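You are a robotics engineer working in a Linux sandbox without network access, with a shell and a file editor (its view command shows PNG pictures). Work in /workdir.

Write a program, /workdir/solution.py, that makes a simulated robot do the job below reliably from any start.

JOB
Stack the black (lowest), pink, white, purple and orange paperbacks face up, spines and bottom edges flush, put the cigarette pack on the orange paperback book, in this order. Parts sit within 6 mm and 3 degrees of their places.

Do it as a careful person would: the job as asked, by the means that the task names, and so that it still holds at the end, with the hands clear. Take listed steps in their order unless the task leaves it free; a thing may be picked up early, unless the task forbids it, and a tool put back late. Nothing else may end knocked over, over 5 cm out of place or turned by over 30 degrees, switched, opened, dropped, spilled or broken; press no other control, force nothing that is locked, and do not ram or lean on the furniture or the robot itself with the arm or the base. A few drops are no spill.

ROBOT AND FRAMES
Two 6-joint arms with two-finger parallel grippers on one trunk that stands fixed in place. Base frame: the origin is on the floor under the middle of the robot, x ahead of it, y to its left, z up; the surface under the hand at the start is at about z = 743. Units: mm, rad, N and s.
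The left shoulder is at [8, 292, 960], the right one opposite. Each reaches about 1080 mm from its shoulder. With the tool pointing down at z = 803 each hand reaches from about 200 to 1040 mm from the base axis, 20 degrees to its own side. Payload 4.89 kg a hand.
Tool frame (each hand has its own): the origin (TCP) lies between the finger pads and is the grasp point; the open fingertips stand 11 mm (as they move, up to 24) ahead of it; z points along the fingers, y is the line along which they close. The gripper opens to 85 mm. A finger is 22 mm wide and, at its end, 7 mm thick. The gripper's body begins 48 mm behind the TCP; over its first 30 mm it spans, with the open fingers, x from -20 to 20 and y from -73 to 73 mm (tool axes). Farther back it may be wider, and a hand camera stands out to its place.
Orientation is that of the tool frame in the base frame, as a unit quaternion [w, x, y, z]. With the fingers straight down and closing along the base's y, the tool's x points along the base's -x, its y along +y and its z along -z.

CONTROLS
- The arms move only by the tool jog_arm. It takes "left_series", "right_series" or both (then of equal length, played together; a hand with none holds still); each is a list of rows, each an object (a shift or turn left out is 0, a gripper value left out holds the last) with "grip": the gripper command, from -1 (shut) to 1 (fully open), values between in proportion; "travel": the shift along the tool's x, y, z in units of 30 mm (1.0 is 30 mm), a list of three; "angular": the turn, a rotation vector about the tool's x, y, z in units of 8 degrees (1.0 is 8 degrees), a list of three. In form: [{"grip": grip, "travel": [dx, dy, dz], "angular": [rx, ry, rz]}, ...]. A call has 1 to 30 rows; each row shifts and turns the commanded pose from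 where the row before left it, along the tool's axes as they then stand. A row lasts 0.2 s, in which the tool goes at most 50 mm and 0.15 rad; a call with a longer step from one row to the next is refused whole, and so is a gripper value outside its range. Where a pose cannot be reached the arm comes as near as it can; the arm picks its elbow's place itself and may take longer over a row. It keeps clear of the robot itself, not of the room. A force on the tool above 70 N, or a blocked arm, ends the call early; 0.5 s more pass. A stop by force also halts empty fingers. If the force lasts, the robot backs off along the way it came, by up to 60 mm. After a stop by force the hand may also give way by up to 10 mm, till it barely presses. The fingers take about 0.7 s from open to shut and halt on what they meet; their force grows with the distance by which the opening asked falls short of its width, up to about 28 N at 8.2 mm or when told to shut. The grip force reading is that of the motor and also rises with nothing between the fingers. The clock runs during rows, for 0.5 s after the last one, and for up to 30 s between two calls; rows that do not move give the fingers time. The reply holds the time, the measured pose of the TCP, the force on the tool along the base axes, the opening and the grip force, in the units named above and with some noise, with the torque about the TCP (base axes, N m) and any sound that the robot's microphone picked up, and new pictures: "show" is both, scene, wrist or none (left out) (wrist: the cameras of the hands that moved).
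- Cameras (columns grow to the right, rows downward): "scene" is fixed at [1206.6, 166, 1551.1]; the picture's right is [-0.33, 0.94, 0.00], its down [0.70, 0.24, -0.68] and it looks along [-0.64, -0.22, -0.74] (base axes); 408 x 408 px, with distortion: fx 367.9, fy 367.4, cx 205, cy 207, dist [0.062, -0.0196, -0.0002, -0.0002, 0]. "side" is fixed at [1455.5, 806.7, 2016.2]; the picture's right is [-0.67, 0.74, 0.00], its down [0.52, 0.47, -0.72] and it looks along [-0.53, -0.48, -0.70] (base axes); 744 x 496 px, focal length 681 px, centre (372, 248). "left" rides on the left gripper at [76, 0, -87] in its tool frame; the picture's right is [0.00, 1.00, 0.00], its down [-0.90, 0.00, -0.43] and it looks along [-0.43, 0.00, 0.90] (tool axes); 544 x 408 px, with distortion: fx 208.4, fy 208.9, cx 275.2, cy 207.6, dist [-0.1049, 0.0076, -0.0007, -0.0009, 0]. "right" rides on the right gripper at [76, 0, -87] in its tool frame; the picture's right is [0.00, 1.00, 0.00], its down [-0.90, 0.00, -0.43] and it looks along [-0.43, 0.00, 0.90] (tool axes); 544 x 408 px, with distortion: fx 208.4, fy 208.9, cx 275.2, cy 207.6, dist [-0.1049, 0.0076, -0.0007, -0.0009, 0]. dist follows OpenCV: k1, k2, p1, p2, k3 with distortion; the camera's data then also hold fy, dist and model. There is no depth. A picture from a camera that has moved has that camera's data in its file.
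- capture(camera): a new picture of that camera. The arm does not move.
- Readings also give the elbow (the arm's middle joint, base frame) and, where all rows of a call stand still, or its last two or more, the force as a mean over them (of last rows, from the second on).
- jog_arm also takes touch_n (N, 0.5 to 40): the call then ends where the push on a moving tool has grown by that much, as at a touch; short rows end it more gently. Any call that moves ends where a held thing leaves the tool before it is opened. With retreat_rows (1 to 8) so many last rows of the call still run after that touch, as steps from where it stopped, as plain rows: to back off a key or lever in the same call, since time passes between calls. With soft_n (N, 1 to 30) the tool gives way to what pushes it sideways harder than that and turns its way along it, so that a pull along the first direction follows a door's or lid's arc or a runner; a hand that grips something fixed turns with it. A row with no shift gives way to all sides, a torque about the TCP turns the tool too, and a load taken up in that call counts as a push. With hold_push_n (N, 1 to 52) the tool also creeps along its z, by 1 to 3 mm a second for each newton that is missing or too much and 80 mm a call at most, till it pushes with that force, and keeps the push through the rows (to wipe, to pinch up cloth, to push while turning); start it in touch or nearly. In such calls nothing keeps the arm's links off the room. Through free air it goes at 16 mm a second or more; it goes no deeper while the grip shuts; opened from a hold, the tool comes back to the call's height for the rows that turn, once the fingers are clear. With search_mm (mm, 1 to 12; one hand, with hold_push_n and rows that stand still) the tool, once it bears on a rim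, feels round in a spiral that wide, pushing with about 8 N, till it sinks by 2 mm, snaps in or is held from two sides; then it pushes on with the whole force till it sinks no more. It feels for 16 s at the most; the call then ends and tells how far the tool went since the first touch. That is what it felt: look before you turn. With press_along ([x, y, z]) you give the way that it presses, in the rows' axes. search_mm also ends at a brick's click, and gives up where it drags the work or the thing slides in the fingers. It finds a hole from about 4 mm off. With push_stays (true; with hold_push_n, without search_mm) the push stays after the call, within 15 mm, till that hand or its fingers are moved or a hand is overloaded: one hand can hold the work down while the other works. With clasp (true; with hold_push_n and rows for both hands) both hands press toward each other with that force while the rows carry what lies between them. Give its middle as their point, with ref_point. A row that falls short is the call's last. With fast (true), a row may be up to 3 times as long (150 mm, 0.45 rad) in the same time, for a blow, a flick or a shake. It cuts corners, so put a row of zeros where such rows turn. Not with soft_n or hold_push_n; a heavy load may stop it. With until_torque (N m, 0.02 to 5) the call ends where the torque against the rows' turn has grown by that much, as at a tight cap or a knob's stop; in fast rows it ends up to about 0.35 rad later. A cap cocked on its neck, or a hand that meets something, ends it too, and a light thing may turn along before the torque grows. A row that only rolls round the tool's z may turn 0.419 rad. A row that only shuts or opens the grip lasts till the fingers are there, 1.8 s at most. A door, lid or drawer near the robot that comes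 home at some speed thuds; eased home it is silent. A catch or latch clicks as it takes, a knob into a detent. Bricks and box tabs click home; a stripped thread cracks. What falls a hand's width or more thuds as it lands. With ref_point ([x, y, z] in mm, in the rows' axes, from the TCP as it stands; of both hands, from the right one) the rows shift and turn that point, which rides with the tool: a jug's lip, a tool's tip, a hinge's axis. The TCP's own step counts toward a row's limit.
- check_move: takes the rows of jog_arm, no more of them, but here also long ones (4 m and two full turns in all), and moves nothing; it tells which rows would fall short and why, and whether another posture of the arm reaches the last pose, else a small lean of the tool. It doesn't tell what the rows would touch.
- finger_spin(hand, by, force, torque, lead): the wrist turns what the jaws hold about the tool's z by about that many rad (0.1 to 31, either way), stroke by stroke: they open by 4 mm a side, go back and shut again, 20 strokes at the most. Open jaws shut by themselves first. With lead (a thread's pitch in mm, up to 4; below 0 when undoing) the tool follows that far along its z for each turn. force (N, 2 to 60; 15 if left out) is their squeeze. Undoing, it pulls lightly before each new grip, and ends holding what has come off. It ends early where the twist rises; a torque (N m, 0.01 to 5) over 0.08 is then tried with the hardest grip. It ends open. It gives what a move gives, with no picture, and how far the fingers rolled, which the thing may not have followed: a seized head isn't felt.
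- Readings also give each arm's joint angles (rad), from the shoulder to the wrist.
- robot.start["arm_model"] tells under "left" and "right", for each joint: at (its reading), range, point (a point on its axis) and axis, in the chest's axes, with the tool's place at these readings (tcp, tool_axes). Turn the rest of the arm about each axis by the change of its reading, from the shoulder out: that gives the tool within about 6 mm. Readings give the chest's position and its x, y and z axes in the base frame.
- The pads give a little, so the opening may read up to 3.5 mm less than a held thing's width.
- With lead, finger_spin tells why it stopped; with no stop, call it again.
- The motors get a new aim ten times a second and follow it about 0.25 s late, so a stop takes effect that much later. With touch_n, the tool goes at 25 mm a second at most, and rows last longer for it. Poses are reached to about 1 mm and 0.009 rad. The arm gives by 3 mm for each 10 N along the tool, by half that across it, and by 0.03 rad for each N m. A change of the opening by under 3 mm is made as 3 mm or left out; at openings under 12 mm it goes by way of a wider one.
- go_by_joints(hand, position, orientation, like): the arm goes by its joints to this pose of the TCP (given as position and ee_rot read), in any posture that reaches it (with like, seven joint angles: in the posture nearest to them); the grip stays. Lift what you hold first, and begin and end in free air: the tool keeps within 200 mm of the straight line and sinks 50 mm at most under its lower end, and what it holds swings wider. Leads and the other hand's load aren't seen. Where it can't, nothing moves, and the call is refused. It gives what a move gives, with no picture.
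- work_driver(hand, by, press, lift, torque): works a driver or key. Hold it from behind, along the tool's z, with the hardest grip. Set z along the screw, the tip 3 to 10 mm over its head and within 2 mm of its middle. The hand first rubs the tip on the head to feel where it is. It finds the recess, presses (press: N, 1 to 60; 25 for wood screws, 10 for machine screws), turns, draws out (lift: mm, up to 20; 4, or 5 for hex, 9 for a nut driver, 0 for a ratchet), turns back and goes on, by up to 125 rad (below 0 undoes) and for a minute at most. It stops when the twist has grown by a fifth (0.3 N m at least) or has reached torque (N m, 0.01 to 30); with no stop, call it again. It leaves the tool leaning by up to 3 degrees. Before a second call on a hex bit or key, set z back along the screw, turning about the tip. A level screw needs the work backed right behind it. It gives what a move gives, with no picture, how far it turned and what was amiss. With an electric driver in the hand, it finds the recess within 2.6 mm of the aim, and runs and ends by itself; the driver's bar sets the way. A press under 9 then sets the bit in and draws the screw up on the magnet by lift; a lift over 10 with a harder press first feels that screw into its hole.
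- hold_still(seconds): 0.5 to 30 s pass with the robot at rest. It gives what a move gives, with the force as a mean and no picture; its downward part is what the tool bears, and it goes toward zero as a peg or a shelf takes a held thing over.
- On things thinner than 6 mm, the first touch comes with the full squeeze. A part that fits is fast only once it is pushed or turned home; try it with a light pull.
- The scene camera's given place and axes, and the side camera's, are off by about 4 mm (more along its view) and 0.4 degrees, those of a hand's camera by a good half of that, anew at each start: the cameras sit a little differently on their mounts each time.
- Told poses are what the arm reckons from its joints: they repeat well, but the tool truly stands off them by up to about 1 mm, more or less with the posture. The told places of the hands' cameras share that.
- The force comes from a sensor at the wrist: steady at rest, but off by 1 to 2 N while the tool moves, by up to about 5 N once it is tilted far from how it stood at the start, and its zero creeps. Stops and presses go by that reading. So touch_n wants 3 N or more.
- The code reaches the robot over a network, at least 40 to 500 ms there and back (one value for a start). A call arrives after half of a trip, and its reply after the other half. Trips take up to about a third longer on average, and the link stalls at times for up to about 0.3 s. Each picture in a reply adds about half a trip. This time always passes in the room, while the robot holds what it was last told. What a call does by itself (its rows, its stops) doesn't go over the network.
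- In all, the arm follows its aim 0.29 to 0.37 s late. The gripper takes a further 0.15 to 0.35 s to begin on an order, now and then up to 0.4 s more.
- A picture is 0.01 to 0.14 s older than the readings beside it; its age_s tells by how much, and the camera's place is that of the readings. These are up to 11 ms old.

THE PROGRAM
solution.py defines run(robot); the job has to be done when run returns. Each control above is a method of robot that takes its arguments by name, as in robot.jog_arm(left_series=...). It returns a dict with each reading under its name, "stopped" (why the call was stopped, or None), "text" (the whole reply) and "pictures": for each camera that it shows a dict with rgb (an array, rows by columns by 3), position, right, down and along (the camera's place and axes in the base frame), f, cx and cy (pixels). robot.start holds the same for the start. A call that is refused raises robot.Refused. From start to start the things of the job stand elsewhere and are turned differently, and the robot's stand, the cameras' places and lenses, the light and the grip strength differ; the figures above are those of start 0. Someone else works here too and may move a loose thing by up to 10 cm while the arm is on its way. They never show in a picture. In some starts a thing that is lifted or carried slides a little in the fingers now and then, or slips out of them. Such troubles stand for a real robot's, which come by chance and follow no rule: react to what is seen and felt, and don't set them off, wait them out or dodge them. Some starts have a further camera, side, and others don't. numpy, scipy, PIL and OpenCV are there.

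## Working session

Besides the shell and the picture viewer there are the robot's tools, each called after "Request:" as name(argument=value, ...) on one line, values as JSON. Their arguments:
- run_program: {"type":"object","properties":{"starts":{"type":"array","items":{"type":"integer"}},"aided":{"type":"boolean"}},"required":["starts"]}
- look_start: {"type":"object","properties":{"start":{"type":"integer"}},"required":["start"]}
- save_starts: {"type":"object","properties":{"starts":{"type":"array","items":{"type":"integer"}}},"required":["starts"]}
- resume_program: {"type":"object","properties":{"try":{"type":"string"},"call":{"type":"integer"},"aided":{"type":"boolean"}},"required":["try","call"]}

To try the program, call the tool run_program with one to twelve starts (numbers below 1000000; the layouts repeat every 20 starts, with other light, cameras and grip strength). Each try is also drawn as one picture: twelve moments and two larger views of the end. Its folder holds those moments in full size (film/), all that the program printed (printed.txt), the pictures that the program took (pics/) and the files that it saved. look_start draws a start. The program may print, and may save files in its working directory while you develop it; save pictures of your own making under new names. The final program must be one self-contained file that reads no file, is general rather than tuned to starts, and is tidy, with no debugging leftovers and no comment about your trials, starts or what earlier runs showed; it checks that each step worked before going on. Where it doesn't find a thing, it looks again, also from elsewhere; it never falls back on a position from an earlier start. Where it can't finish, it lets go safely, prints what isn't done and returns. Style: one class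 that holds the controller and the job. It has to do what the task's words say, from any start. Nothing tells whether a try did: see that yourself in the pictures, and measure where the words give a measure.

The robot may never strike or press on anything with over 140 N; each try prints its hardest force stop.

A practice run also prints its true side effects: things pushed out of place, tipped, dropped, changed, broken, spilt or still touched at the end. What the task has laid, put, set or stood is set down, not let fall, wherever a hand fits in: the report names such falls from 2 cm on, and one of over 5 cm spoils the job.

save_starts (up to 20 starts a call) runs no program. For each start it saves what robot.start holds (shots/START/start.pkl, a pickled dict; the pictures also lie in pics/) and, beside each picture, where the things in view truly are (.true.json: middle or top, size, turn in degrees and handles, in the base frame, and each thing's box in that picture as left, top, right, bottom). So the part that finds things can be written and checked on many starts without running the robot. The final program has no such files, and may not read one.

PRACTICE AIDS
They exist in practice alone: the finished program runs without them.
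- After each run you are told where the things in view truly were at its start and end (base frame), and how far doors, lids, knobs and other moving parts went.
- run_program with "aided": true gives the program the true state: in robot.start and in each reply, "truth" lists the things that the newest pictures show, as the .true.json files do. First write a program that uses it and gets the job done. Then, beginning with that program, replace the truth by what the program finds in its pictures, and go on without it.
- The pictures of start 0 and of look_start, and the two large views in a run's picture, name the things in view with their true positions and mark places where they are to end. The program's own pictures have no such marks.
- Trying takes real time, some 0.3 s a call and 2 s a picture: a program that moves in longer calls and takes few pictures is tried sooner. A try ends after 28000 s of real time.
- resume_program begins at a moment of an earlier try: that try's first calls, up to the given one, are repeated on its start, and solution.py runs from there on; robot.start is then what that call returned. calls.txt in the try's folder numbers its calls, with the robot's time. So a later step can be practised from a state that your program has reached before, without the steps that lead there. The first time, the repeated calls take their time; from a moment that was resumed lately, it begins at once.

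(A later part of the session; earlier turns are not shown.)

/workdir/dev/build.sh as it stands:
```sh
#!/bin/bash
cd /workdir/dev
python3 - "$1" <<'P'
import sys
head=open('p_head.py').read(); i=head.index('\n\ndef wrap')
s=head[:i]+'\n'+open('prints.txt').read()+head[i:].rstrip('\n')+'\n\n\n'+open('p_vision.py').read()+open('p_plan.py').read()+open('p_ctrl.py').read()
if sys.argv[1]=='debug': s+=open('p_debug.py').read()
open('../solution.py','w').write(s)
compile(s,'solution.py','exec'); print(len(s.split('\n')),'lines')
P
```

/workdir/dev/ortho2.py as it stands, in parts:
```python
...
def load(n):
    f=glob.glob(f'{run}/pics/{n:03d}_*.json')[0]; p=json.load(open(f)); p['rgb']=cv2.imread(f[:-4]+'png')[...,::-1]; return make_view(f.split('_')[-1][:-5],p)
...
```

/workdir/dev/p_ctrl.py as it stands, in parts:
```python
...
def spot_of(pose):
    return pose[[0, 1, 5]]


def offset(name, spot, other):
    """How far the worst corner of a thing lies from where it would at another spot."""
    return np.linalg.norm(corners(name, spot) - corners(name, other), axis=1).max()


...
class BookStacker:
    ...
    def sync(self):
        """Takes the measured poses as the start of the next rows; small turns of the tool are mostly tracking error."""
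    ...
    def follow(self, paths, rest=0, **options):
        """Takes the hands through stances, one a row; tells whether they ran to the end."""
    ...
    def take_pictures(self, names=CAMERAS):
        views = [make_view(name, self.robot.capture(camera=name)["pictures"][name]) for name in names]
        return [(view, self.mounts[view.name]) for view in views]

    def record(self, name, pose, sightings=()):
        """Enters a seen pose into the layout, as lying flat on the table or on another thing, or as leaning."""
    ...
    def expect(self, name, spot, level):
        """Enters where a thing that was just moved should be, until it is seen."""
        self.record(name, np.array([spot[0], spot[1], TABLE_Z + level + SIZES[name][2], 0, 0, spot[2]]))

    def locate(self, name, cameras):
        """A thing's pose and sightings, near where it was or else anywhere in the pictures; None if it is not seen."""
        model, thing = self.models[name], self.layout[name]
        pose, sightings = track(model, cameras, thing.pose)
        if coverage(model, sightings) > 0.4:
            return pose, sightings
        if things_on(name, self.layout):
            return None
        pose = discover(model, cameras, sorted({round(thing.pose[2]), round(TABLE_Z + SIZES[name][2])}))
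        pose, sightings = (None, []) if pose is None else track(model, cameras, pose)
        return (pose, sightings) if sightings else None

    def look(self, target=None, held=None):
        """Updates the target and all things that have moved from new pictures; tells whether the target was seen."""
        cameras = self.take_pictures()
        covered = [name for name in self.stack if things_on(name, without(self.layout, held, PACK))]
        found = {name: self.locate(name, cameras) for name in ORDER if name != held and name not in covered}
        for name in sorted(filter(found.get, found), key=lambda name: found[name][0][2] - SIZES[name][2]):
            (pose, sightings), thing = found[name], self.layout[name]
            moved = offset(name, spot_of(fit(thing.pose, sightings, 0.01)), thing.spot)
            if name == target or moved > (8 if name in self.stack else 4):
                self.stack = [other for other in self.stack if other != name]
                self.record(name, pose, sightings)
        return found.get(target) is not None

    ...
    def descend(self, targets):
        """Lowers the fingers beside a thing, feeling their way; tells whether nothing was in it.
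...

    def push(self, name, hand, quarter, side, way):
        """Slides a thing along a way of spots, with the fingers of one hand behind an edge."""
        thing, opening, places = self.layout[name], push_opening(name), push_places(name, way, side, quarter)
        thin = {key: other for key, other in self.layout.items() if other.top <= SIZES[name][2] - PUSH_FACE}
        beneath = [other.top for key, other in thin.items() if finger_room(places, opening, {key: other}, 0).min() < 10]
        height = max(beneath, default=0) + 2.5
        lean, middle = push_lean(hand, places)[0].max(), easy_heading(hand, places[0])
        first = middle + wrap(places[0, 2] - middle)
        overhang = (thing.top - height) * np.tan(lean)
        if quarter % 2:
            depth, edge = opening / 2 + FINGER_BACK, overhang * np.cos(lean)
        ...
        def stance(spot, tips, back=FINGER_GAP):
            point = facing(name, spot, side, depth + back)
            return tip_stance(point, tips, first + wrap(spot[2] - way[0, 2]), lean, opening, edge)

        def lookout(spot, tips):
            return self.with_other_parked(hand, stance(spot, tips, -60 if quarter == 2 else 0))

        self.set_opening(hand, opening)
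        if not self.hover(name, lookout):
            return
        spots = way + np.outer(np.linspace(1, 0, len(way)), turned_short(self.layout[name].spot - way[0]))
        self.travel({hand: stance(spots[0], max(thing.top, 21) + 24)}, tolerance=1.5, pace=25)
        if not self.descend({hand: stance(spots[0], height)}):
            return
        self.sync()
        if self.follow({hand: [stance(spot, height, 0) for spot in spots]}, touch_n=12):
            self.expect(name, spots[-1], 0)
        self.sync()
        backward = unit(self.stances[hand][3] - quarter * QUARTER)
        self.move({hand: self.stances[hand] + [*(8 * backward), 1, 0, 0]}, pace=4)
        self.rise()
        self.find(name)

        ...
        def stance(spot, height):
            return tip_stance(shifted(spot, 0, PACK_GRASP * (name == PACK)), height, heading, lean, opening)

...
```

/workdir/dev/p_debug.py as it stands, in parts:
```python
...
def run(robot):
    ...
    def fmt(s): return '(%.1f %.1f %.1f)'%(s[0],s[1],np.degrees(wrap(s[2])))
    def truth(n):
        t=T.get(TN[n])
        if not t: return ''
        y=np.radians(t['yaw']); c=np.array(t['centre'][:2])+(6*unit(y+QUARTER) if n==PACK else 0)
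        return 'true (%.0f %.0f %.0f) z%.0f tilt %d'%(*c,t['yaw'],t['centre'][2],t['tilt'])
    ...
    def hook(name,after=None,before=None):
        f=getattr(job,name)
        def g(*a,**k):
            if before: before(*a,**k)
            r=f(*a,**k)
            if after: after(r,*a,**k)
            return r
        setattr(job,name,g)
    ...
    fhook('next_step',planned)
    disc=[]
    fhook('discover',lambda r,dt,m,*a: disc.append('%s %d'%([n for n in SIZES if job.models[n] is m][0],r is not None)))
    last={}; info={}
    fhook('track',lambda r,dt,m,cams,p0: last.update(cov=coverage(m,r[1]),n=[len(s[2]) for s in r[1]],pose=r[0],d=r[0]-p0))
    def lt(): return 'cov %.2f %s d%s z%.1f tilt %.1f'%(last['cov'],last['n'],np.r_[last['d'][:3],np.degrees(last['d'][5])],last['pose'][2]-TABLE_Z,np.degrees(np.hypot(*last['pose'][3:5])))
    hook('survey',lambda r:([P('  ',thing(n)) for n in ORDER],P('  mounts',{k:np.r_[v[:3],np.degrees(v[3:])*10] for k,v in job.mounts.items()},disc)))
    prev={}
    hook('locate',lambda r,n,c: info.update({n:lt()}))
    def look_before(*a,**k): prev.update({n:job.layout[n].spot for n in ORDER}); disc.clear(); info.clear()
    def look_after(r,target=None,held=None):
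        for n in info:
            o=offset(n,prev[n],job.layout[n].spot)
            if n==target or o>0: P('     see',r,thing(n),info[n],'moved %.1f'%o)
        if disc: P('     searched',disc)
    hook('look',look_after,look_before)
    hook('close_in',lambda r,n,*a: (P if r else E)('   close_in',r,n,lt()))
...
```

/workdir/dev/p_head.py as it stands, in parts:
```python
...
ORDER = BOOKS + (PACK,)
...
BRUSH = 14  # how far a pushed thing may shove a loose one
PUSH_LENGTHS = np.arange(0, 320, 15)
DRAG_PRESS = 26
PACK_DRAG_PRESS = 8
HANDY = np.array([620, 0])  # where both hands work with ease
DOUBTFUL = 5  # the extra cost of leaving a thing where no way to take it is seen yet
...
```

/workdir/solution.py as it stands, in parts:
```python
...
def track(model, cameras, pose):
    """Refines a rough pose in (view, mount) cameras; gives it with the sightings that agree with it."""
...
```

```bash
cd /workdir; grep -v "hold " runs/037_start712/log.txt | cut -c1-260 | tail -n 75
```

```text
  53   151      see True black (759.6 -62.2 144.5) lv0.0 true (758 -61 144) z748 tilt 0 cov 0.94 [6, 57, 26] d[-0.8 -4.2  0.5  0.1] z21.4 tilt 0.3 moved 4.5
  53   151 PLAN black -> black None 1.1s
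  57   159      see True black (759.1 -62.0 144.5) lv0.0 true (758 -61 144) z748 tilt 0 cov 1.00 [31, 62, 62] d[-0.6  0.1  0.8 -0. ] z22.1 tilt 0.2 moved 0.7
  57   159 PLAN pink -> pink ('stack', '3', '(762.8 -56.7 144.5)') 0.5s
  62   167      see True pink (572.3 -286.9 164.3) lv0.0 true (572 -286 164) z745 tilt 0 cov 1.00 [62, 61, 56] d[-0.9  0.3  0.7 -0.1] z9.7 tilt 0.2 moved 1.1
  65   171    close_in True pink cov 0.84 [48, 10] d[ 0.1 -0.   0.3 -0.1] z10.0 tilt 0.2
  66   175       follow True {'touch_n': 5} {'left': (array([0.6, 0.2, 0.3]), array([ 0. , -0.3,  0.5]), array([74.3,  2.5])), 'right': (array([ 0.9, -0.2, -0.3]), array([ 0.3,  0. , -0.1]), array([254.3,   2.5]))}
  79   191    stack_unmoved True cov 0.56 [32, 33] d[-0.7 -1.6 -1.8  0.3] z20.2 tilt 0.9
  79   191    centre_for [0. 0. 0.] cov 0.73 [16, 37] d[0.2 0.1 1.  0.3] z40.8 tilt 1.4
  92   211      see True pink (762.0 -57.8 144.6) lv20.9 true (762 -57 144) z766 tilt 0 cov 1.00 [63, 63, 60] d[-0.8 -1.1  1.6  0.1] z31.5 tilt 0.3 moved 1.5
  92   211   in_place pink True off 1.5 [0.  1.4 0.1]
  92   211 PLAN white -> white ('stack', '3', '(762.7 -55.2 144.5)') 0.8s
  96   218      see True white (412.5 -159.5 164.8) lv0.0 true (412 -158 165) z746 tilt 0 cov 0.90 [33, 35, 34] d[-0.2  0.6  0.4 -0. ] z12.4 tilt 0.3 moved 0.7
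 100   224    close_in True white cov 0.82 [32] d[ 0.2  0.2  0.3 -0.1] z12.9 tilt 0.4
 101   227       follow True {'touch_n': 5} {'left': (array([ 0.4, -0.4,  0. ]), array([ 0. , -0.4,  0.2]), array([74.8,  2.5])), 'right': (array([-0.5,  0.5, -0.1]), array([0.2, 0. , 0.5]), array([254.8,   2.5]))}
 114   245    stack_unmoved True cov 0.43 [8, 23] d[ 1.4 -1.1  2.8  1.7] z34.3 tilt 4.3
 114   245    centre_for [0. 0. 0.] cov 0.95 [19, 35] d[0.3 0.3 1.7 0.5] z53.4 tilt 1.0
 124   261      see True white (762.7 -56.3 144.4) lv29.9 true (762 -55 144) z776 tilt 0 cov 1.00 [39, 39, 39] d[-0.  -1.1  1.6 -0. ] z43.5 tilt 0.2 moved 1.2
 124   261      see True orange (530.1 311.9 -14.7) lv0.0 true (529 315 -17) z747 tilt 0 cov 0.41 [3, 8] d[-1.   1.  -3.7  6.7] z12.2 tilt 8.4 moved 7.3
 124   261   in_place white True off 0.8 [-0.6  0.2 -0. ]
 124   261 PLAN purple -> purple ('stack', '0', '(780.8 -48.3 144.5)') 0.8s
 128   266      see True purple (581.1 74.2 78.4) lv0.0 true (580 75 78) z748 tilt 0 cov 1.00 [65, 66, 66] d[ 0.5 -0.2  1.  -0. ] z21.1 tilt 0.2 moved 0.6
 128   266      see True orange (529.0 313.3 -17.3) lv0.0 true (529 315 -17) z747 tilt 0 cov 0.96 [2, 2, 26] d[-0.7  1.3  0.6 -2.6] z16.5 tilt 0.8 moved 6.7
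 131   271    close_in True purple cov 0.95 [45, 51] d[-0.2  0.7  0.2  0.1] z21.3 tilt 0.4
 132   274       follow True {'touch_n': 5} {'left': (array([-0.4,  0.2,  0.5]), array([ 0.2, -0.2,  0.5]), array([78.4,  2.5])), 'right': (array([ 0.8,  0.3, -0.1]), array([-0.1,  0.5, -0.5]), array([258.4,   2.5]))}
 147   295    stack_unmoved True cov 0.95 [31, 37] d[-0.1 -0.1 -1.4 -0. ] z42.0 tilt 0.6
 147   295    centre_for [0. 0. 0.] cov 0.42 [17, 11] d[-1.9 -1.7  0.8  0. ] z72.5 tilt 1.0
 159   314      see True purple (780.1 -48.2 145.0) lv41.9 true (780 -48 145) z790 tilt 0 cov 1.00 [61, 61, 11] d[-0.7  0.1  0.1  0.5] z62.0 tilt 0.2 moved 1.6
 159   314   in_place purple True off 1.9 [ 0.9 -0.5  0.5]
 159   314 PLAN orange -> orange ('push', "('left', 0, np.int64(2))", '(651.6 256.8 -17.3)') 0.4s
 163   321      see True orange (530.0 314.2 -17.4) lv0.0 true (529 315 -17) z747 tilt 0 cov 1.00 [26, 27] d[ 0.7  0.8  0.6 -0.1] z16.5 tilt 0.4 moved 1.5
 165   327       follow True {'touch_n': 5} {'left': (array([ 0.5, -0.2, -0.1]), array([ 0.2, -0.3,  0.8]), array([162.6,   0. ]))}
 168   336       follow True {'touch_n': 12} {'left': (array([-1.4, -0.2,  0.4]), array([-0.6,  0.3,  0.6]), array([162.7,   0. ]))}
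 173   340      see True orange (651.2 260.0 -17.5) lv0.0 true (651 260 -18) z747 tilt 0 cov 1.00 [26, 4, 27] d[-0.4  3.3  0.5 -0.2] z16.4 tilt 0.2 moved 3.6
 173   340 PLAN orange -> orange ('push', "('left', 2, np.int64(0))", '(621.7 265.3 -17.5)') 0.8s
 177   344      see True orange (651.1 260.0 -17.6) lv0.0 true (651 260 -18) z747 tilt 0 cov 1.00 [27, 4, 27] d[-0.1 -0.1 -0.4 -0.1] z15.8 tilt 0.5 moved 0.3
 179   350       follow True {'touch_n': 5} {'left': (array([-0.2, -0.2,  0.2]), array([ 0. , -0.1,  0.6]), array([162.4,   0. ]))}
 181   354       follow True {'touch_n': 12} {'left': (array([ 0.8, -0.2,  0.2]), array([ 0.6, -0.2,  0.3]), array([162.5,   0. ]))}
 186   358      see True orange (622.9 266.5 -17.4) lv0.0 true (623 267 -18) z747 tilt 0 cov 1.00 [27, 24] d[ 1.2  1.3 -0.7  0.1] z15.2 tilt 0.6 moved 1.9
 186   358 PLAN orange -> orange ('push', "('left', 0, np.int64(2))", '(665.2 251.4 -7.1)') 0.8s
 190   363      see True orange (622.9 266.6 -17.5) lv0.0 true (623 267 -18) z747 tilt 0 cov 1.00 [26, 27] d[-0.   0.1  0.1 -0.1] z16.0 tilt 0.3 moved 0.2
 192   369       follow True {'touch_n': 5} {'left': (array([ 0.3,  0.3, -0.2]), array([0. , 0. , 0.1]), array([162.5,   0. ]))}
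 194   373       follow True {'touch_n': 12} {'left': (array([-0.3, -0.1,  0.1]), array([-0.9,  0.2,  0.5]), array([172.9,   0. ]))}
 199   377      see True orange (665.4 255.3 -7.1) lv0.0 true (665 256 -7) z747 tilt 0 cov 1.00 [26, 4, 27] d[ 0.1  3.8  0.3 -0. ] z16.2 tilt 0.1 moved 3.9
 199   377 PLAN orange -> orange ('carry', '1', '(560.0 60.0 45.0)') 0.9s
 203   384      see True orange (666.0 254.2 -7.1) lv0.0 true (665 256 -7) z747 tilt 0 cov 1.00 [27, 24, 25] d[ 0.6 -1.1  0.3 -0. ] z16.2 tilt 0.7 moved 1.3
 206   388    close_in True orange cov 0.89 [24] d[-0.  -0.3  0.7 -0.4] z17.3 tilt 0.9
 207   391       follow True {'touch_n': 5} {'left': (array([ 0. ,  0.6, -0.3]), array([-0.2, -0.5,  0.1]), array([82.9,  2.5])), 'right': (array([0.7, 0.4, 0.2]), array([-0.1,  0.3, -0.1]), array([262.9,   2.5]))}
 227   422      see True orange (559.7 59.6 44.7) lv0.0 true (559 60 45) z747 tilt 0 cov 1.00 [27, 27, 13] d[-0.3 -0.4  0.1 -0.2] z16.0 tilt 0.5 moved 1.0
 227   422 PLAN orange -> orange ('stack', '0', '(787.0 -48.1 144.5)') 1.0s
 231   429      see True orange (559.8 59.0 44.9) lv0.0 true (559 60 45) z747 tilt 0 cov 1.00 [26, 25, 19] d[ 0.2 -0.5  1.8  0.2] z17.6 tilt 0.4 moved 0.8
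 235   433    close_in True orange cov 0.89 [15, 17] d[ 0.1  0.1 -0.1  0.3] z17.3 tilt 0.5
 236   437       follow True {'touch_n': 5} {'left': (array([ 0. , -0.2, -0.1]), array([ 0.1, -0.5,  0.4]), array([44.9,  2.5])), 'right': (array([-0.5,  0.1, -0.3]), array([-0.6,  0.1, -0.2]), array([224.9,   2.5]))}
 251   459    stack_unmoved True cov 1.00 [65, 61] d[-0.2 -0.2  0.5  0. ] z62.5 tilt 0.3
 251   459    centre_for [0. 0. 0.] cov 0.37 [10] d[-1.3 -1.3 -0.2  0.1] z87.4 tilt 1.1
 261   474      see True orange (785.6 -48.6 145.1) lv61.9 true (786 -48 145) z809 tilt 0 cov 0.93 [17, 18, 2] d[-1.3 -0.5  0.   0.6] z77.8 tilt 0.1 moved 2.6
 261   474   in_place orange True off 2.1 [0.7 0.6 0.7]
 261   474 PLAN pack -> pack ('stack', '0', '(784.0 -51.9 145.1)') 1.1s
 266   484      see True pack (757.1 208.1 4.7) lv0.0 true (756 210 5) z753 tilt 0 cov 1.00 [11, 13] d[ 0.6  1.   1.3 -0.4] z22.3 tilt 1.1 moved 1.4
 270   488    close_in True pack cov 0.85 [11] d[ 0.3 -0.3  0.9  0.3] z22.0 tilt 1.9
 271   492       follow True {'touch_n': 5} {'left': (array([ 0.4,  0.3, -0.3]), array([ 0. , -0.3,  0.2]), array([94.7,  0. ]))}
 274   497       pinch True 45.6 8.3
 275   498       pinch True 45.6 9.4
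 276   500       pinch True 45.6 9.2
 277   501       pinch True 45.6 8.5
 278   503       pinch True 45.6 9.3
 279   504       pinch True 45.6 9.1
 280   506       pinch True 45.6 8.9
 281   507       pinch True 45.6 9.3
 282   509       pinch True 45.6 8.8
 283   510       pinch True 45.6 9.2
 286   514       STOP stopped in row 5 (left hand): the force on the tool changed by as much as was asked; the commanded p
 286   514       follow False {'touch_n': 3} {'left': (array([0.9, 0.6, 7.8]), array([-0.1, -0.3,  1.8]), array([235.1,   0. ]))}
 292   519      see True pack (782.9 -50.9 144.6) lv77.8 true (785 -51 145) z831 tilt 0 cov 0.77 [10, 3] d[-0.   2.2 -3.7 -1. ] z95.1 tilt 4.1 moved 1.9
 292   519   in_place pack True off 1.9 [ 0.9 -1.1 -0.6]
```

```bash
cd /workdir; python3 - <<'E'
import json,glob,numpy as np
for f in sorted(glob.glob('runs/036_start712/pics/*left.json')):
    n=int(f.split('/')[-1][:3])
    if 170<n<260:
        d=json.load(open(f)); p=np.array(d['position']); r=np.array(d['right']); dn=np.array(d['down']); a=np.array(d['along'])
        x=-0.9*dn-0.43*a; x/=np.linalg.norm(x); z=-0.43*dn+0.9*a; z/=np.linalg.norm(z)
        tcp=p-76*x+87*z
        print(n,tcp.round(),round(np.degrees(np.arctan2(x[1],x[0])),1))
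E
ls runs/036_start712/film; ls runs/036_start712/pics | sed -n '100,175p' | tr '\n' ' '
```

```text
178 [719.  -3. 884.] 144.2
182 [465. 333. 883.] 162.4
192 [607. 267. 884.] 162.6
196 [666. 366. 884.] -175.2
200 [667. 366. 799.] -175.2
207 [649. 330. 884.] -175.2
211 [649. 335. 884.] -178.3
215 [649. 334. 799.] -178.3
222 [630. 299. 885.] -178.4
226 [633. 309. 885.] 179.1
231 [633. 308. 799.] 179.0
238 [615. 273. 884.] 178.9
242 [549. 361. 885.] 128.9
246 [550. 360. 800.] 128.9
253 [554. 354. 785.] 128.7
00_0s.png
01_60s.png
02_118s.png
03_167s.png
04_212s.png
05_268s.png
06_338s.png
07_391s.png
08_435s.png
09_476s.png
10_530s.png
11_569s.png
110_right.png 111_scene.json 111_scene.png 113_left.json 113_left.png 114_right.json 114_right.png 123_left.json 123_left.png 124_right.json 124_right.png 125_scene.json 125_scene.png 129_left.json 129_left.png 130_right.json 130_right.png 131_scene.json 131_scene.png 140_left.json 140_left.png 141_right.json 141_right.png 142_scene.json 142_scene.png 144_left.json 144_left.png 145_right.json 145_right.png 146_scene.json 146_scene.png 148_left.json 148_left.png 149_right.json 149_right.png 157_left.json 157_left.png 158_right.json 158_right.png 159_scene.json 159_scene.png 165_left.json 165_left.png 166_right.json 166_right.png 167_scene.json 167_scene.png 178_left.json 178_left.png 179_right.json 179_right.png 180_scene.json 180_scene.png 182_left.json 182_left.png 183_right.json 183_right.png 184_scene.json 184_scene.png 192_left.json 192_left.png 193_right.json 193_right.png 194_scene.json 194_scene.png 196_left.json 196_left.png 197_right.json 197_right.png 198_scene.json 198_scene.png 200_left.json 200_left.png 201_right.json 201_right.png 207_left.json 
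```

```bash
cd /workdir; grep "!!" runs/037_start712/log.txt; python3 - <<'E'
from PIL import Image
ims=[Image.open(f'runs/036_start712/pics/{n}.png').convert('RGB') for n in ('182_left','192_left','184_scene','194_scene')]
W=Image.new('RGB',(1088,408+544))
W.paste(ims[0],(0,0));W.paste(ims[1],(544,0));W.paste(ims[2].resize((544,544)),(0,408));W.paste(ims[3].resize((544,544)),(544,408));W.save('/tmp/z.png')
E
```

```text
  12    22   !! obstacle [749.8 462.7   1.5  70.  103. ] 33.0
```

View /tmp/z.png

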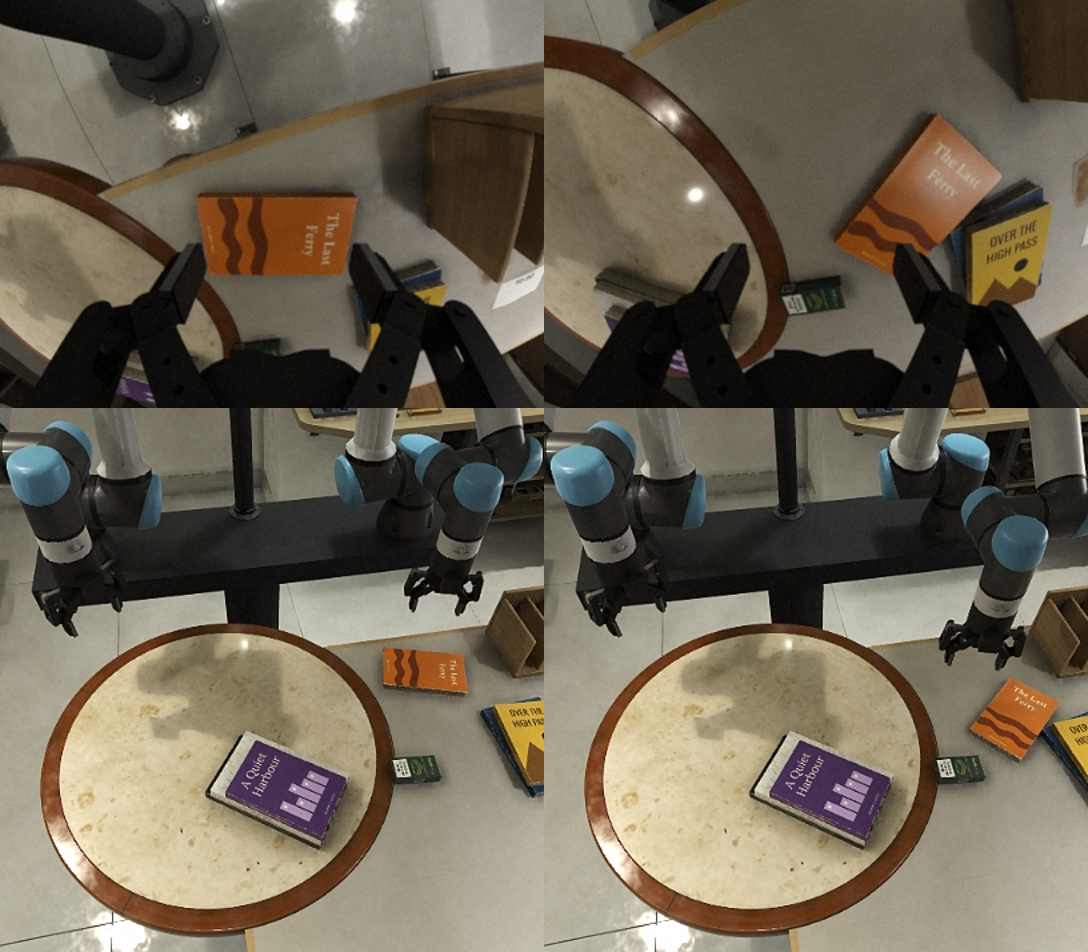

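```bash
cd /workdir/dev; cp p_ctrl.py p_ctrl_v9.py; cp p_head.py p_head_v8.py; python3 - <<'E'
s=open('p_ctrl.py').read()
def rep(a,b):
    global s
    assert s.count(a)==1,a
    s=s.replace(a,b)
rep('''    def locate(self, name, cameras):
        """A thing's pose and sightings, near where it was or else anywhere in the pictures; None if it is not seen."""
        model, thing = self.models[name], self.layout[name]
        pose, sightings = track(model, cameras, thing.pose)
''','''    def locate(self, name, cameras, due):
        """A thing's pose and sightings, near a due pose or else anywhere in the pictures; None if it is not seen."""
        model = self.models[name]
        pose, sightings = track(model, cameras, due)
''')
rep('''sorted({round(thing.pose[2]), round''','''sorted({round(due[2]), round''')
rep('''        found = {name: self.locate(name, cameras) for name in ORDER if name != held and name not in covered}
''','''        found = {name: self.locate(name, cameras, self.layout[name].pose)
                 for name in ORDER if name != held and name not in covered}
''')
rep('''    def push(self, name, hand, quarter, side, way):
        """Slides a thing along a way of spots, with the fingers of one hand behind an edge."""
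''','''    def has_strayed(self, name, spot):
        """Whether a thing is seen well away from a spot of its way; if so, notes where it is."""
        due = np.array([spot[0], spot[1], *self.layout[name].pose[2:5], spot[2]])
        found = self.locate(name, self.take_pictures(), due)
        if found is None or offset(name, spot_of(found[0]), spot) < PUSH_STRAY:
            return False
        self.record(name, *found)
        return True

    def push(self, name, hand, quarter, side, way):
        """Slides a thing along a way of spots with the fingers of one hand behind an edge, for as long as it follows."""
''')
rep('''        if not self.descend({hand: stance(spots[0], height)}):
            return
        self.sync()
        if self.follow({hand: [stance(spot, height, 0) for spot in spots]}, touch_n=12):
            self.expect(name, spots[-1], 0)
''','''        if self.has_strayed(name, spots[0]) or not self.descend({hand: stance(spots[0], height)}):
            return
        for leg in (spots[start:start + PUSH_LEG + 1] for start in range(0, len(spots) - 1, PUSH_LEG)):
            self.sync()
            stances = [stance(spot, height, 0) for spot in leg]
            if self.has_strayed(name, leg[0]) or not self.follow({hand: stances}, touch_n=12):
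                break
        else:
            self.expect(name, spots[-1], 0)
''')
open('p_ctrl.py','w').write(s)
s=open('p_head.py').read()
rep('''PUSH_LENGTHS = np.arange(0, 320, 15)
''','''PUSH_LENGTHS = np.arange(0, 320, 15)
PUSH_LEG = 3  # of those lengths between two looks
PUSH_STRAY = 20  # how far a corner of a pushed thing may get off its way
''')
open('p_head.py','w').write(s)
s=open('p_debug.py').read()
rep("hook('locate',lambda r,n,c: info.update({n:lt()}))","""hook('locate',lambda r,n,c,d: (info.update({n:lt()}),state.update(found=r)))
    hook('has_strayed',lambda r,n,s: (E if r else P)('   !! strayed' if r else '   on way',n,fmt(s),truth(n),'UNSEEN' if state['found'] is None else 'off %.1f %s'%(offset(n,spot_of(state['found'][0]),s),[v.name for v,_,_ in state['found'][1]]),lt(),disc),lambda *a: disc.clear())""")
open('p_debug.py','w').write(s)
E
cd ..; bash dev/build.sh final; awk 'length>120' solution.py | cut -c1-150; bash dev/build.sh debug; cat dev/pushstat.py
```

```text
1564 lines
        """Slides a thing along a way of spots with the fingers of one hand behind an edge, for as long as it follows."""
1663 lines
import re,glob,sys,numpy as np
for f in sorted(sum([glob.glob('../runs/%s*/log.txt'%p) for p in sys.argv[1:]],[])):
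    L=open(f).read().split('\n'); idx=[i for i,l in enumerate(L) if 'PLAN' in l]+[len(L)]
    for a,b in zip(idx,idx[1:]):
        m=re.search(r"-> (\w+) \('push', \"\('(\w+)', [a-z.\d]*\(?(\d)\)?\)\", '\(([-\d.]+) ([-\d.]+) ([-\d.]+)\)",L[a])
        if not m: continue
        n=m[1]; tg=np.array([float(x) for x in m.groups()[3:]])
        sees=[re.search(r'see \w+ %s \(([-\d.]+) ([-\d.]+) ([-\d.]+)\) lv([-\d.]+)'%n,l) for l in L[a:b]]; sees=[[float(x) for x in s.groups()] for s in sees if s]
        fo=[l for l in L[a:b] if "'touch_n': 12" in l]
        if not fo: continue
        s0,s1=np.array(sees[0]),np.array(sees[-1]); w=lambda x:(x+180)%360-180
        print('%-13s %-6s %s%s lv%3.0f>%2.0f len %3.0f turn %3.0f err %4.1f %5.1f'%(f.split('/')[2],n,m[2][0],m[3],s0[3],s1[3],np.linalg.norm(tg[:2]-s0[:2]),w(tg[2]-s0[2]),np.linalg.norm(tg[:2]-s1[:2]),w(s1[2]-tg[2])),re.sub(r"array|[()\[\]{}]",'',fo[0].split('12}')[1])[8:], 'STOP' if 'False' in fo[0] else '')
```

```bash
cd /workdir; sed -i 's/"""Slides a thing along a way of spots with the fingers of one hand behind an edge, for as long as it follows."""/"""Slides a thing along a way of spots with one hand'"'"'s fingers behind an edge, for as long as it follows."""/' dev/p_ctrl.py; bash dev/build.sh final; awk 'length>120' solution.py | cut -c1-150; bash dev/build.sh debug
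```

```text
1564 lines
1663 lines
```

Request:
run_program(starts=[722,726,728,729,731,732,733,736,738,712], aided=false)

```text
start 722: the program ran to its end; ended at 704 s after 348 calls; force stops 0; side effects: none; picture: runs/038_start722/film.png
truly, at the start (base frame, mm): black paperback book middle [729.0, -242.0, 755.0], turned 108.0 degrees; pale pink paperback book middle [652.0, -163.0, 745.0], turned 158.0 degrees; white paperback book middle [463.0, -63.0, 746.0], turned 165.0 degrees; purple paperback book middle [651.0, 176.0, 748.0], turned 78.0 degrees; orange paperback book middle [580.0, 413.0, 747.0], turned -144.0 degrees; cigarette pack middle [870.0, 63.0, 753.0], turned 149.0 degrees; cover of the purple paperback book middle [651.0, 176.0, 762.0], turned to -0.0 degrees (shut 0.0, open 180.0); cover of the black paperback book middle [730.0, -242.0, 771.0], turned to -0.0 degrees (shut 0.0, open 180.0); front half of the purple paperback book middle [651.0, 176.0, 757.0], turned to -0.0 degrees (shut 0.0, open 180.0); front half of the black paperback book middle [730.0, -242.0, 765.0], turned to -0.0 degrees (shut 0.0, open 180.0); cover of the pale pink paperback book middle [652.0, -163.0, 751.0], turned to -0.0 degrees (shut 0.0, open 180.0); front half of the pale pink paperback book middle [652.0, -163.0, 749.0], turned to -0.0 degrees (shut 0.0, open 180.0); cover of the orange paperback book middle [580.0, 413.0, 758.0], turned to -0.0 degrees (shut 0.0, open 180.0); front half of the orange paperback book middle [580.0, 413.0, 754.0], turned to -0.0 degrees (shut 0.0, open 180.0); cover of the white paperback book middle [463.0, -63.0, 754.0], turned to -0.0 degrees (shut 0.0, open 180.0); front half of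 the white paperback book middle [463.0, -63.0, 751.0], turned to -0.0 degrees (shut 0.0, open 180.0)
truly, at the end (base frame, mm): black paperback book middle [852.0, -129.0, 748.0], turned -179.0 degrees; pale pink paperback book middle [851.0, -121.0, 766.0], turned -179.0 degrees; white paperback book middle [851.0, -121.0, 776.0], turned -179.0 degrees; purple paperback book middle [861.0, -105.0, 790.0], turned -179.0 degrees; orange paperback book middle [866.0, -102.0, 809.0], turned -179.0 degrees; cigarette pack middle [867.0, -101.0, 831.0], turned -179.0 degrees; wooden book rack middle [555.0, 710.0, 808.0], turned 180.0 degrees; cover of the yellow paperback book middle [802.0, 562.0, 775.0], turned to -0.0 degrees (shut 0.0, open 180.0); front half of the yellow paperback book middle [802.0, 562.0, 772.0], turned to -0.0 degrees (shut 0.0, open 180.0); yellow paperback book middle [802.0, 562.0, 765.0], turned 86.0 degrees; cover of the blue paperback book middle [800.0, 565.0, 760.0], turned to -0.0 degrees (shut 0.0, open 180.0); front half of the blue paperback book middle [800.0, 565.0, 756.0], turned to -0.0 degrees (shut 0.0, open 180.0)
truly, parts that move: cover of the purple paperback book turns from 0 (shut) to 180 (open) degrees: -0 at the start, -0 to -0 on the way, -0 at the end; cover of the black paperback book turns from 0 (shut) to 180 (open) degrees: -0 at the start, -0 to -0 on the way, -0 at the end; front half of the purple paperback book turns from 0 (shut) to 180 (open) degrees: -0 at the start, -0 to -0 on the way, -0 at the end; front half of the black paperback book turns from 0 (shut) to 180 (open) degrees: -0 at the start, -0 to -0 on the way, -0 at the end; cover of the pale pink paperback book turns from 0 (shut) to 180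 (open) degrees: -0 at the start, -0 to -0 on the way, -0 at the end; front half of the pale pink paperback book turns from 0 (shut) to 180 (open) degrees: -0 at the start, -0 to -0 on the way, -0 at the end; cover of the orange paperback book turns from 0 (shut) to 180 (open) degrees: -0 at the start, -0 to -0 on the way, -0 at the end; front half of the orange paperback book turns from 0 (shut) to 180 (open) degrees: -0 at the start, -0 to -0 on the way, -0 at the end
stack 6 plans 13 ['!! obstacle [802.4 561.1   1.5  70.  103. ] 3'] real 1060s

start 726: the program ran to its end; ended at 929 s after 582 calls; force stops 0; side effects: none; picture: runs/038_start726/film.png
truly, at the start (base frame, mm): black paperback book middle [753.0, -227.0, 755.0], turned 92.0 degrees; pale pink paperback book middle [701.0, -129.0, 745.0], turned 142.0 degrees; white paperback book middle [604.0, 11.0, 746.0], turned 153.0 degrees; purple paperback book middle [702.0, 221.0, 748.0], turned 91.0 degrees; orange paperback book middle [810.0, 433.0, 747.0], turned -6.0 degrees; cigarette pack middle [971.0, 129.0, 753.0], turned 32.0 degrees; cover of the black paperback book middle [754.0, -227.0, 771.0], turned to -0.0 degrees (shut 0.0, open 180.0); front half of the black paperback book middle [754.0, -227.0, 765.0], turned to -0.0 degrees (shut 0.0, open 180.0); cover of the pale pink paperback book middle [701.0, -129.0, 751.0], turned to -0.0 degrees (shut 0.0, open 180.0); front half of the pale pink paperback book middle [701.0, -129.0, 749.0], turned to -0.0 degrees (shut 0.0, open 180.0); cover of the purple paperback book middle [702.0, 221.0, 762.0], turned to -0.0 degrees (shut 0.0, open 180.0); front half of the purple paperback book middle [702.0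, 221.0, 757.0], turned to -0.0 degrees (shut 0.0, open 180.0); cover of the white paperback book middle [604.0, 11.0, 754.0], turned to -0.0 degrees (shut 0.0, open 180.0); front half of the white paperback book middle [604.0, 11.0, 751.0], turned to -0.0 degrees (shut 0.0, open 180.0); cover of the orange paperback book middle [810.0, 433.0, 758.0], turned to -0.0 degrees (shut 0.0, open 180.0); front half of the orange paperback book middle [810.0, 433.0, 754.0], turned to -0.0 degrees (shut 0.0, open 180.0)
truly, at the end (base frame, mm): black paperback book middle [713.0, -159.0, 748.0], turned 147.0 degrees; pale pink paperback book middle [716.0, -154.0, 766.0], turned 147.0 degrees; white paperback book middle [717.0, -153.0, 776.0], turned 146.0 degrees; purple paperback book middle [735.0, -147.0, 790.0], turned 146.0 degrees; orange paperback book middle [741.0, -143.0, 809.0], turned 146.0 degrees; cigarette pack middle [741.0, -142.0, 831.0], turned 146.0 degrees; cigarette pack lid middle [718.0, -176.0, 834.0], turned to -0.0 degrees (shut 0.0, open 150.0); cover of the white paperback book middle [717.0, -152.0, 784.0], turned to -0.0 degrees (shut 0.0, open 180.0); front half of the white paperback book middle [717.0, -152.0, 781.0], turned to -0.0 degrees (shut 0.0, open 180.0); cover of the orange paperback book middle [741.0, -143.0, 820.0], turned to -0.0 degrees (shut 0.0, open 180.0); cover of the pale pink paperback book middle [716.0, -154.0, 772.0], turned to -0.0 degrees (shut 0.0, open 180.0); cover of the black paperback book middle [713.0, -159.0, 763.0], turned to -0.0 degrees (shut 0.0, open 180.0); cover of the purple paperback book middle [735.0, -147.0, 804.0], turned to -0.0 degrees (shut 0.0, open 180.0); front half of the pale pink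 paperback book middle [716.0, -154.0, 770.0], turned to -0.0 degrees (shut 0.0, open 180.0); front half of the orange paperback book middle [741.0, -143.0, 816.0], turned to -0.0 degrees (shut 0.0, open 180.0); front half of the purple paperback book middle [735.0, -147.0, 799.0], turned to -0.0 degrees (shut 0.0, open 180.0)
truly, parts that move: cover of the black paperback book turns from 0 (shut) to 180 (open) degrees: -0 at the start, -0 to -0 on the way, -0 at the end; front half of the black paperback book turns from 0 (shut) to 180 (open) degrees: -0 at the start, -0 to -0 on the way, -0 at the end; cover of the pale pink paperback book turns from 0 (shut) to 180 (open) degrees: -0 at the start, -0 to -0 on the way, -0 at the end; front half of the pale pink paperback book turns from 0 (shut) to 180 (open) degrees: -0 at the start, -0 to -0 on the way, -0 at the end; cover of the purple paperback book turns from 0 (shut) to 180 (open) degrees: -0 at the start, -0 to -0 on the way, -0 at the end; front half of the purple paperback book turns from 0 (shut) to 180 (open) degrees: -0 at the start, -0 to -0 on the way, -0 at the end; cover of the white paperback book turns from 0 (shut) to 180 (open) degrees: -0 at the start, -0 to -0 on the way, -0 at the end; front half of the white paperback book turns from 0 (shut) to 180 (open) degrees: -0 at the start, -0 to -0 on the way, -0 at the end
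stack 6 plans 21 ['!! obstacle [903.5 615.6   1.5  70.  103. ] 3', 'in_place purple False off 3.1 [ 1.1 -2.4 -0.3', 'in_place pack False off 5.0 [-0.2  4.2 -1.5]'] real 1471s

start 728: the program ran to its end; ended at 498 s after 306 calls; force stops 0; side effects: none; picture: runs/038_start728/film.png
truly, at the start (base frame, mm): black paperback book middle [667.0, -286.0, 755.0], turned 117.0 degrees; pale pink paperback book middle [578.0, -219.0, 745.0], turned 167.0 degrees; white paperback book middle [410.0, -108.0, 746.0], turned 157.0 degrees; purple paperback book middle [556.0, 121.0, 748.0], turned 87.0 degrees; orange paperback book middle [568.0, 343.0, 747.0], turned 179.0 degrees; cigarette pack middle [856.0, 44.0, 753.0], turned -144.0 degrees; cover of the orange paperback book middle [568.0, 343.0, 758.0], turned to -0.0 degrees (shut 0.0, open 180.0); front half of the orange paperback book middle [568.0, 343.0, 754.0], turned to -0.0 degrees (shut 0.0, open 180.0); cover of the purple paperback book middle [556.0, 121.0, 762.0], turned to -0.0 degrees (shut 0.0, open 180.0); front half of the purple paperback book middle [556.0, 121.0, 757.0], turned to -0.0 degrees (shut 0.0, open 180.0); cover of the black paperback book middle [668.0, -286.0, 771.0], turned to -0.0 degrees (shut 0.0, open 180.0); front half of the black paperback book middle [667.0, -286.0, 765.0], turned to -0.0 degrees (shut 0.0, open 180.0); cover of the yellow paperback book middle [752.0, 512.0, 775.0], turned to -0.0 degrees (shut 0.0, open 180.0); front half of the yellow paperback book middle [752.0, 512.0, 772.0], turned to -0.0 degrees (shut 0.0, open 180.0); yellow paperback book middle [752.0, 512.0, 765.0], turned 86.0 degrees; cover of the blue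 paperback book middle [750.0, 515.0, 760.0], turned to -0.0 degrees (shut 0.0, open 180.0)
truly, at the end (base frame, mm): black paperback book middle [755.0, -156.0, 748.0], turned 168.0 degrees; pale pink paperback book middle [756.0, -150.0, 766.0], turned 168.0 degrees; white paperback book middle [756.0, -149.0, 776.0], turned 168.0 degrees; purple paperback book middle [769.0, -136.0, 790.0], turned 168.0 degrees; orange paperback book middle [777.0, -133.0, 809.0], turned 168.0 degrees; cigarette pack middle [776.0, -132.0, 831.0], turned 168.0 degrees; wooden book rack middle [505.0, 660.0, 808.0], turned -180.0 degrees; cigarette pack lid middle [768.0, -173.0, 834.0], turned to -0.0 degrees (shut 0.0, open 150.0); cover of the yellow paperback book middle [752.0, 512.0, 775.0], turned to -0.0 degrees (shut 0.0, open 180.0); front half of the yellow paperback book middle [752.0, 512.0, 772.0], turned to -0.0 degrees (shut 0.0, open 180.0); yellow paperback book middle [752.0, 512.0, 765.0], turned 86.0 degrees; cover of the blue paperback book middle [750.0, 515.0, 760.0], turned to -0.0 degrees (shut 0.0, open 180.0); front half of the blue paperback book middle [750.0, 515.0, 756.0], turned to -0.0 degrees (shut 0.0, open 180.0); blue paperback book middle [750.0, 515.0, 747.0], turned 94.0 degrees; cover of the white paperback book middle [756.0, -149.0, 784.0], turned to -0.0 degrees (shut 0.0, open 180.0); front half of the white paperback book middle [756.0, -149.0, 781.0], turned to -0.0 degrees (shut 0.0, open 180.0)
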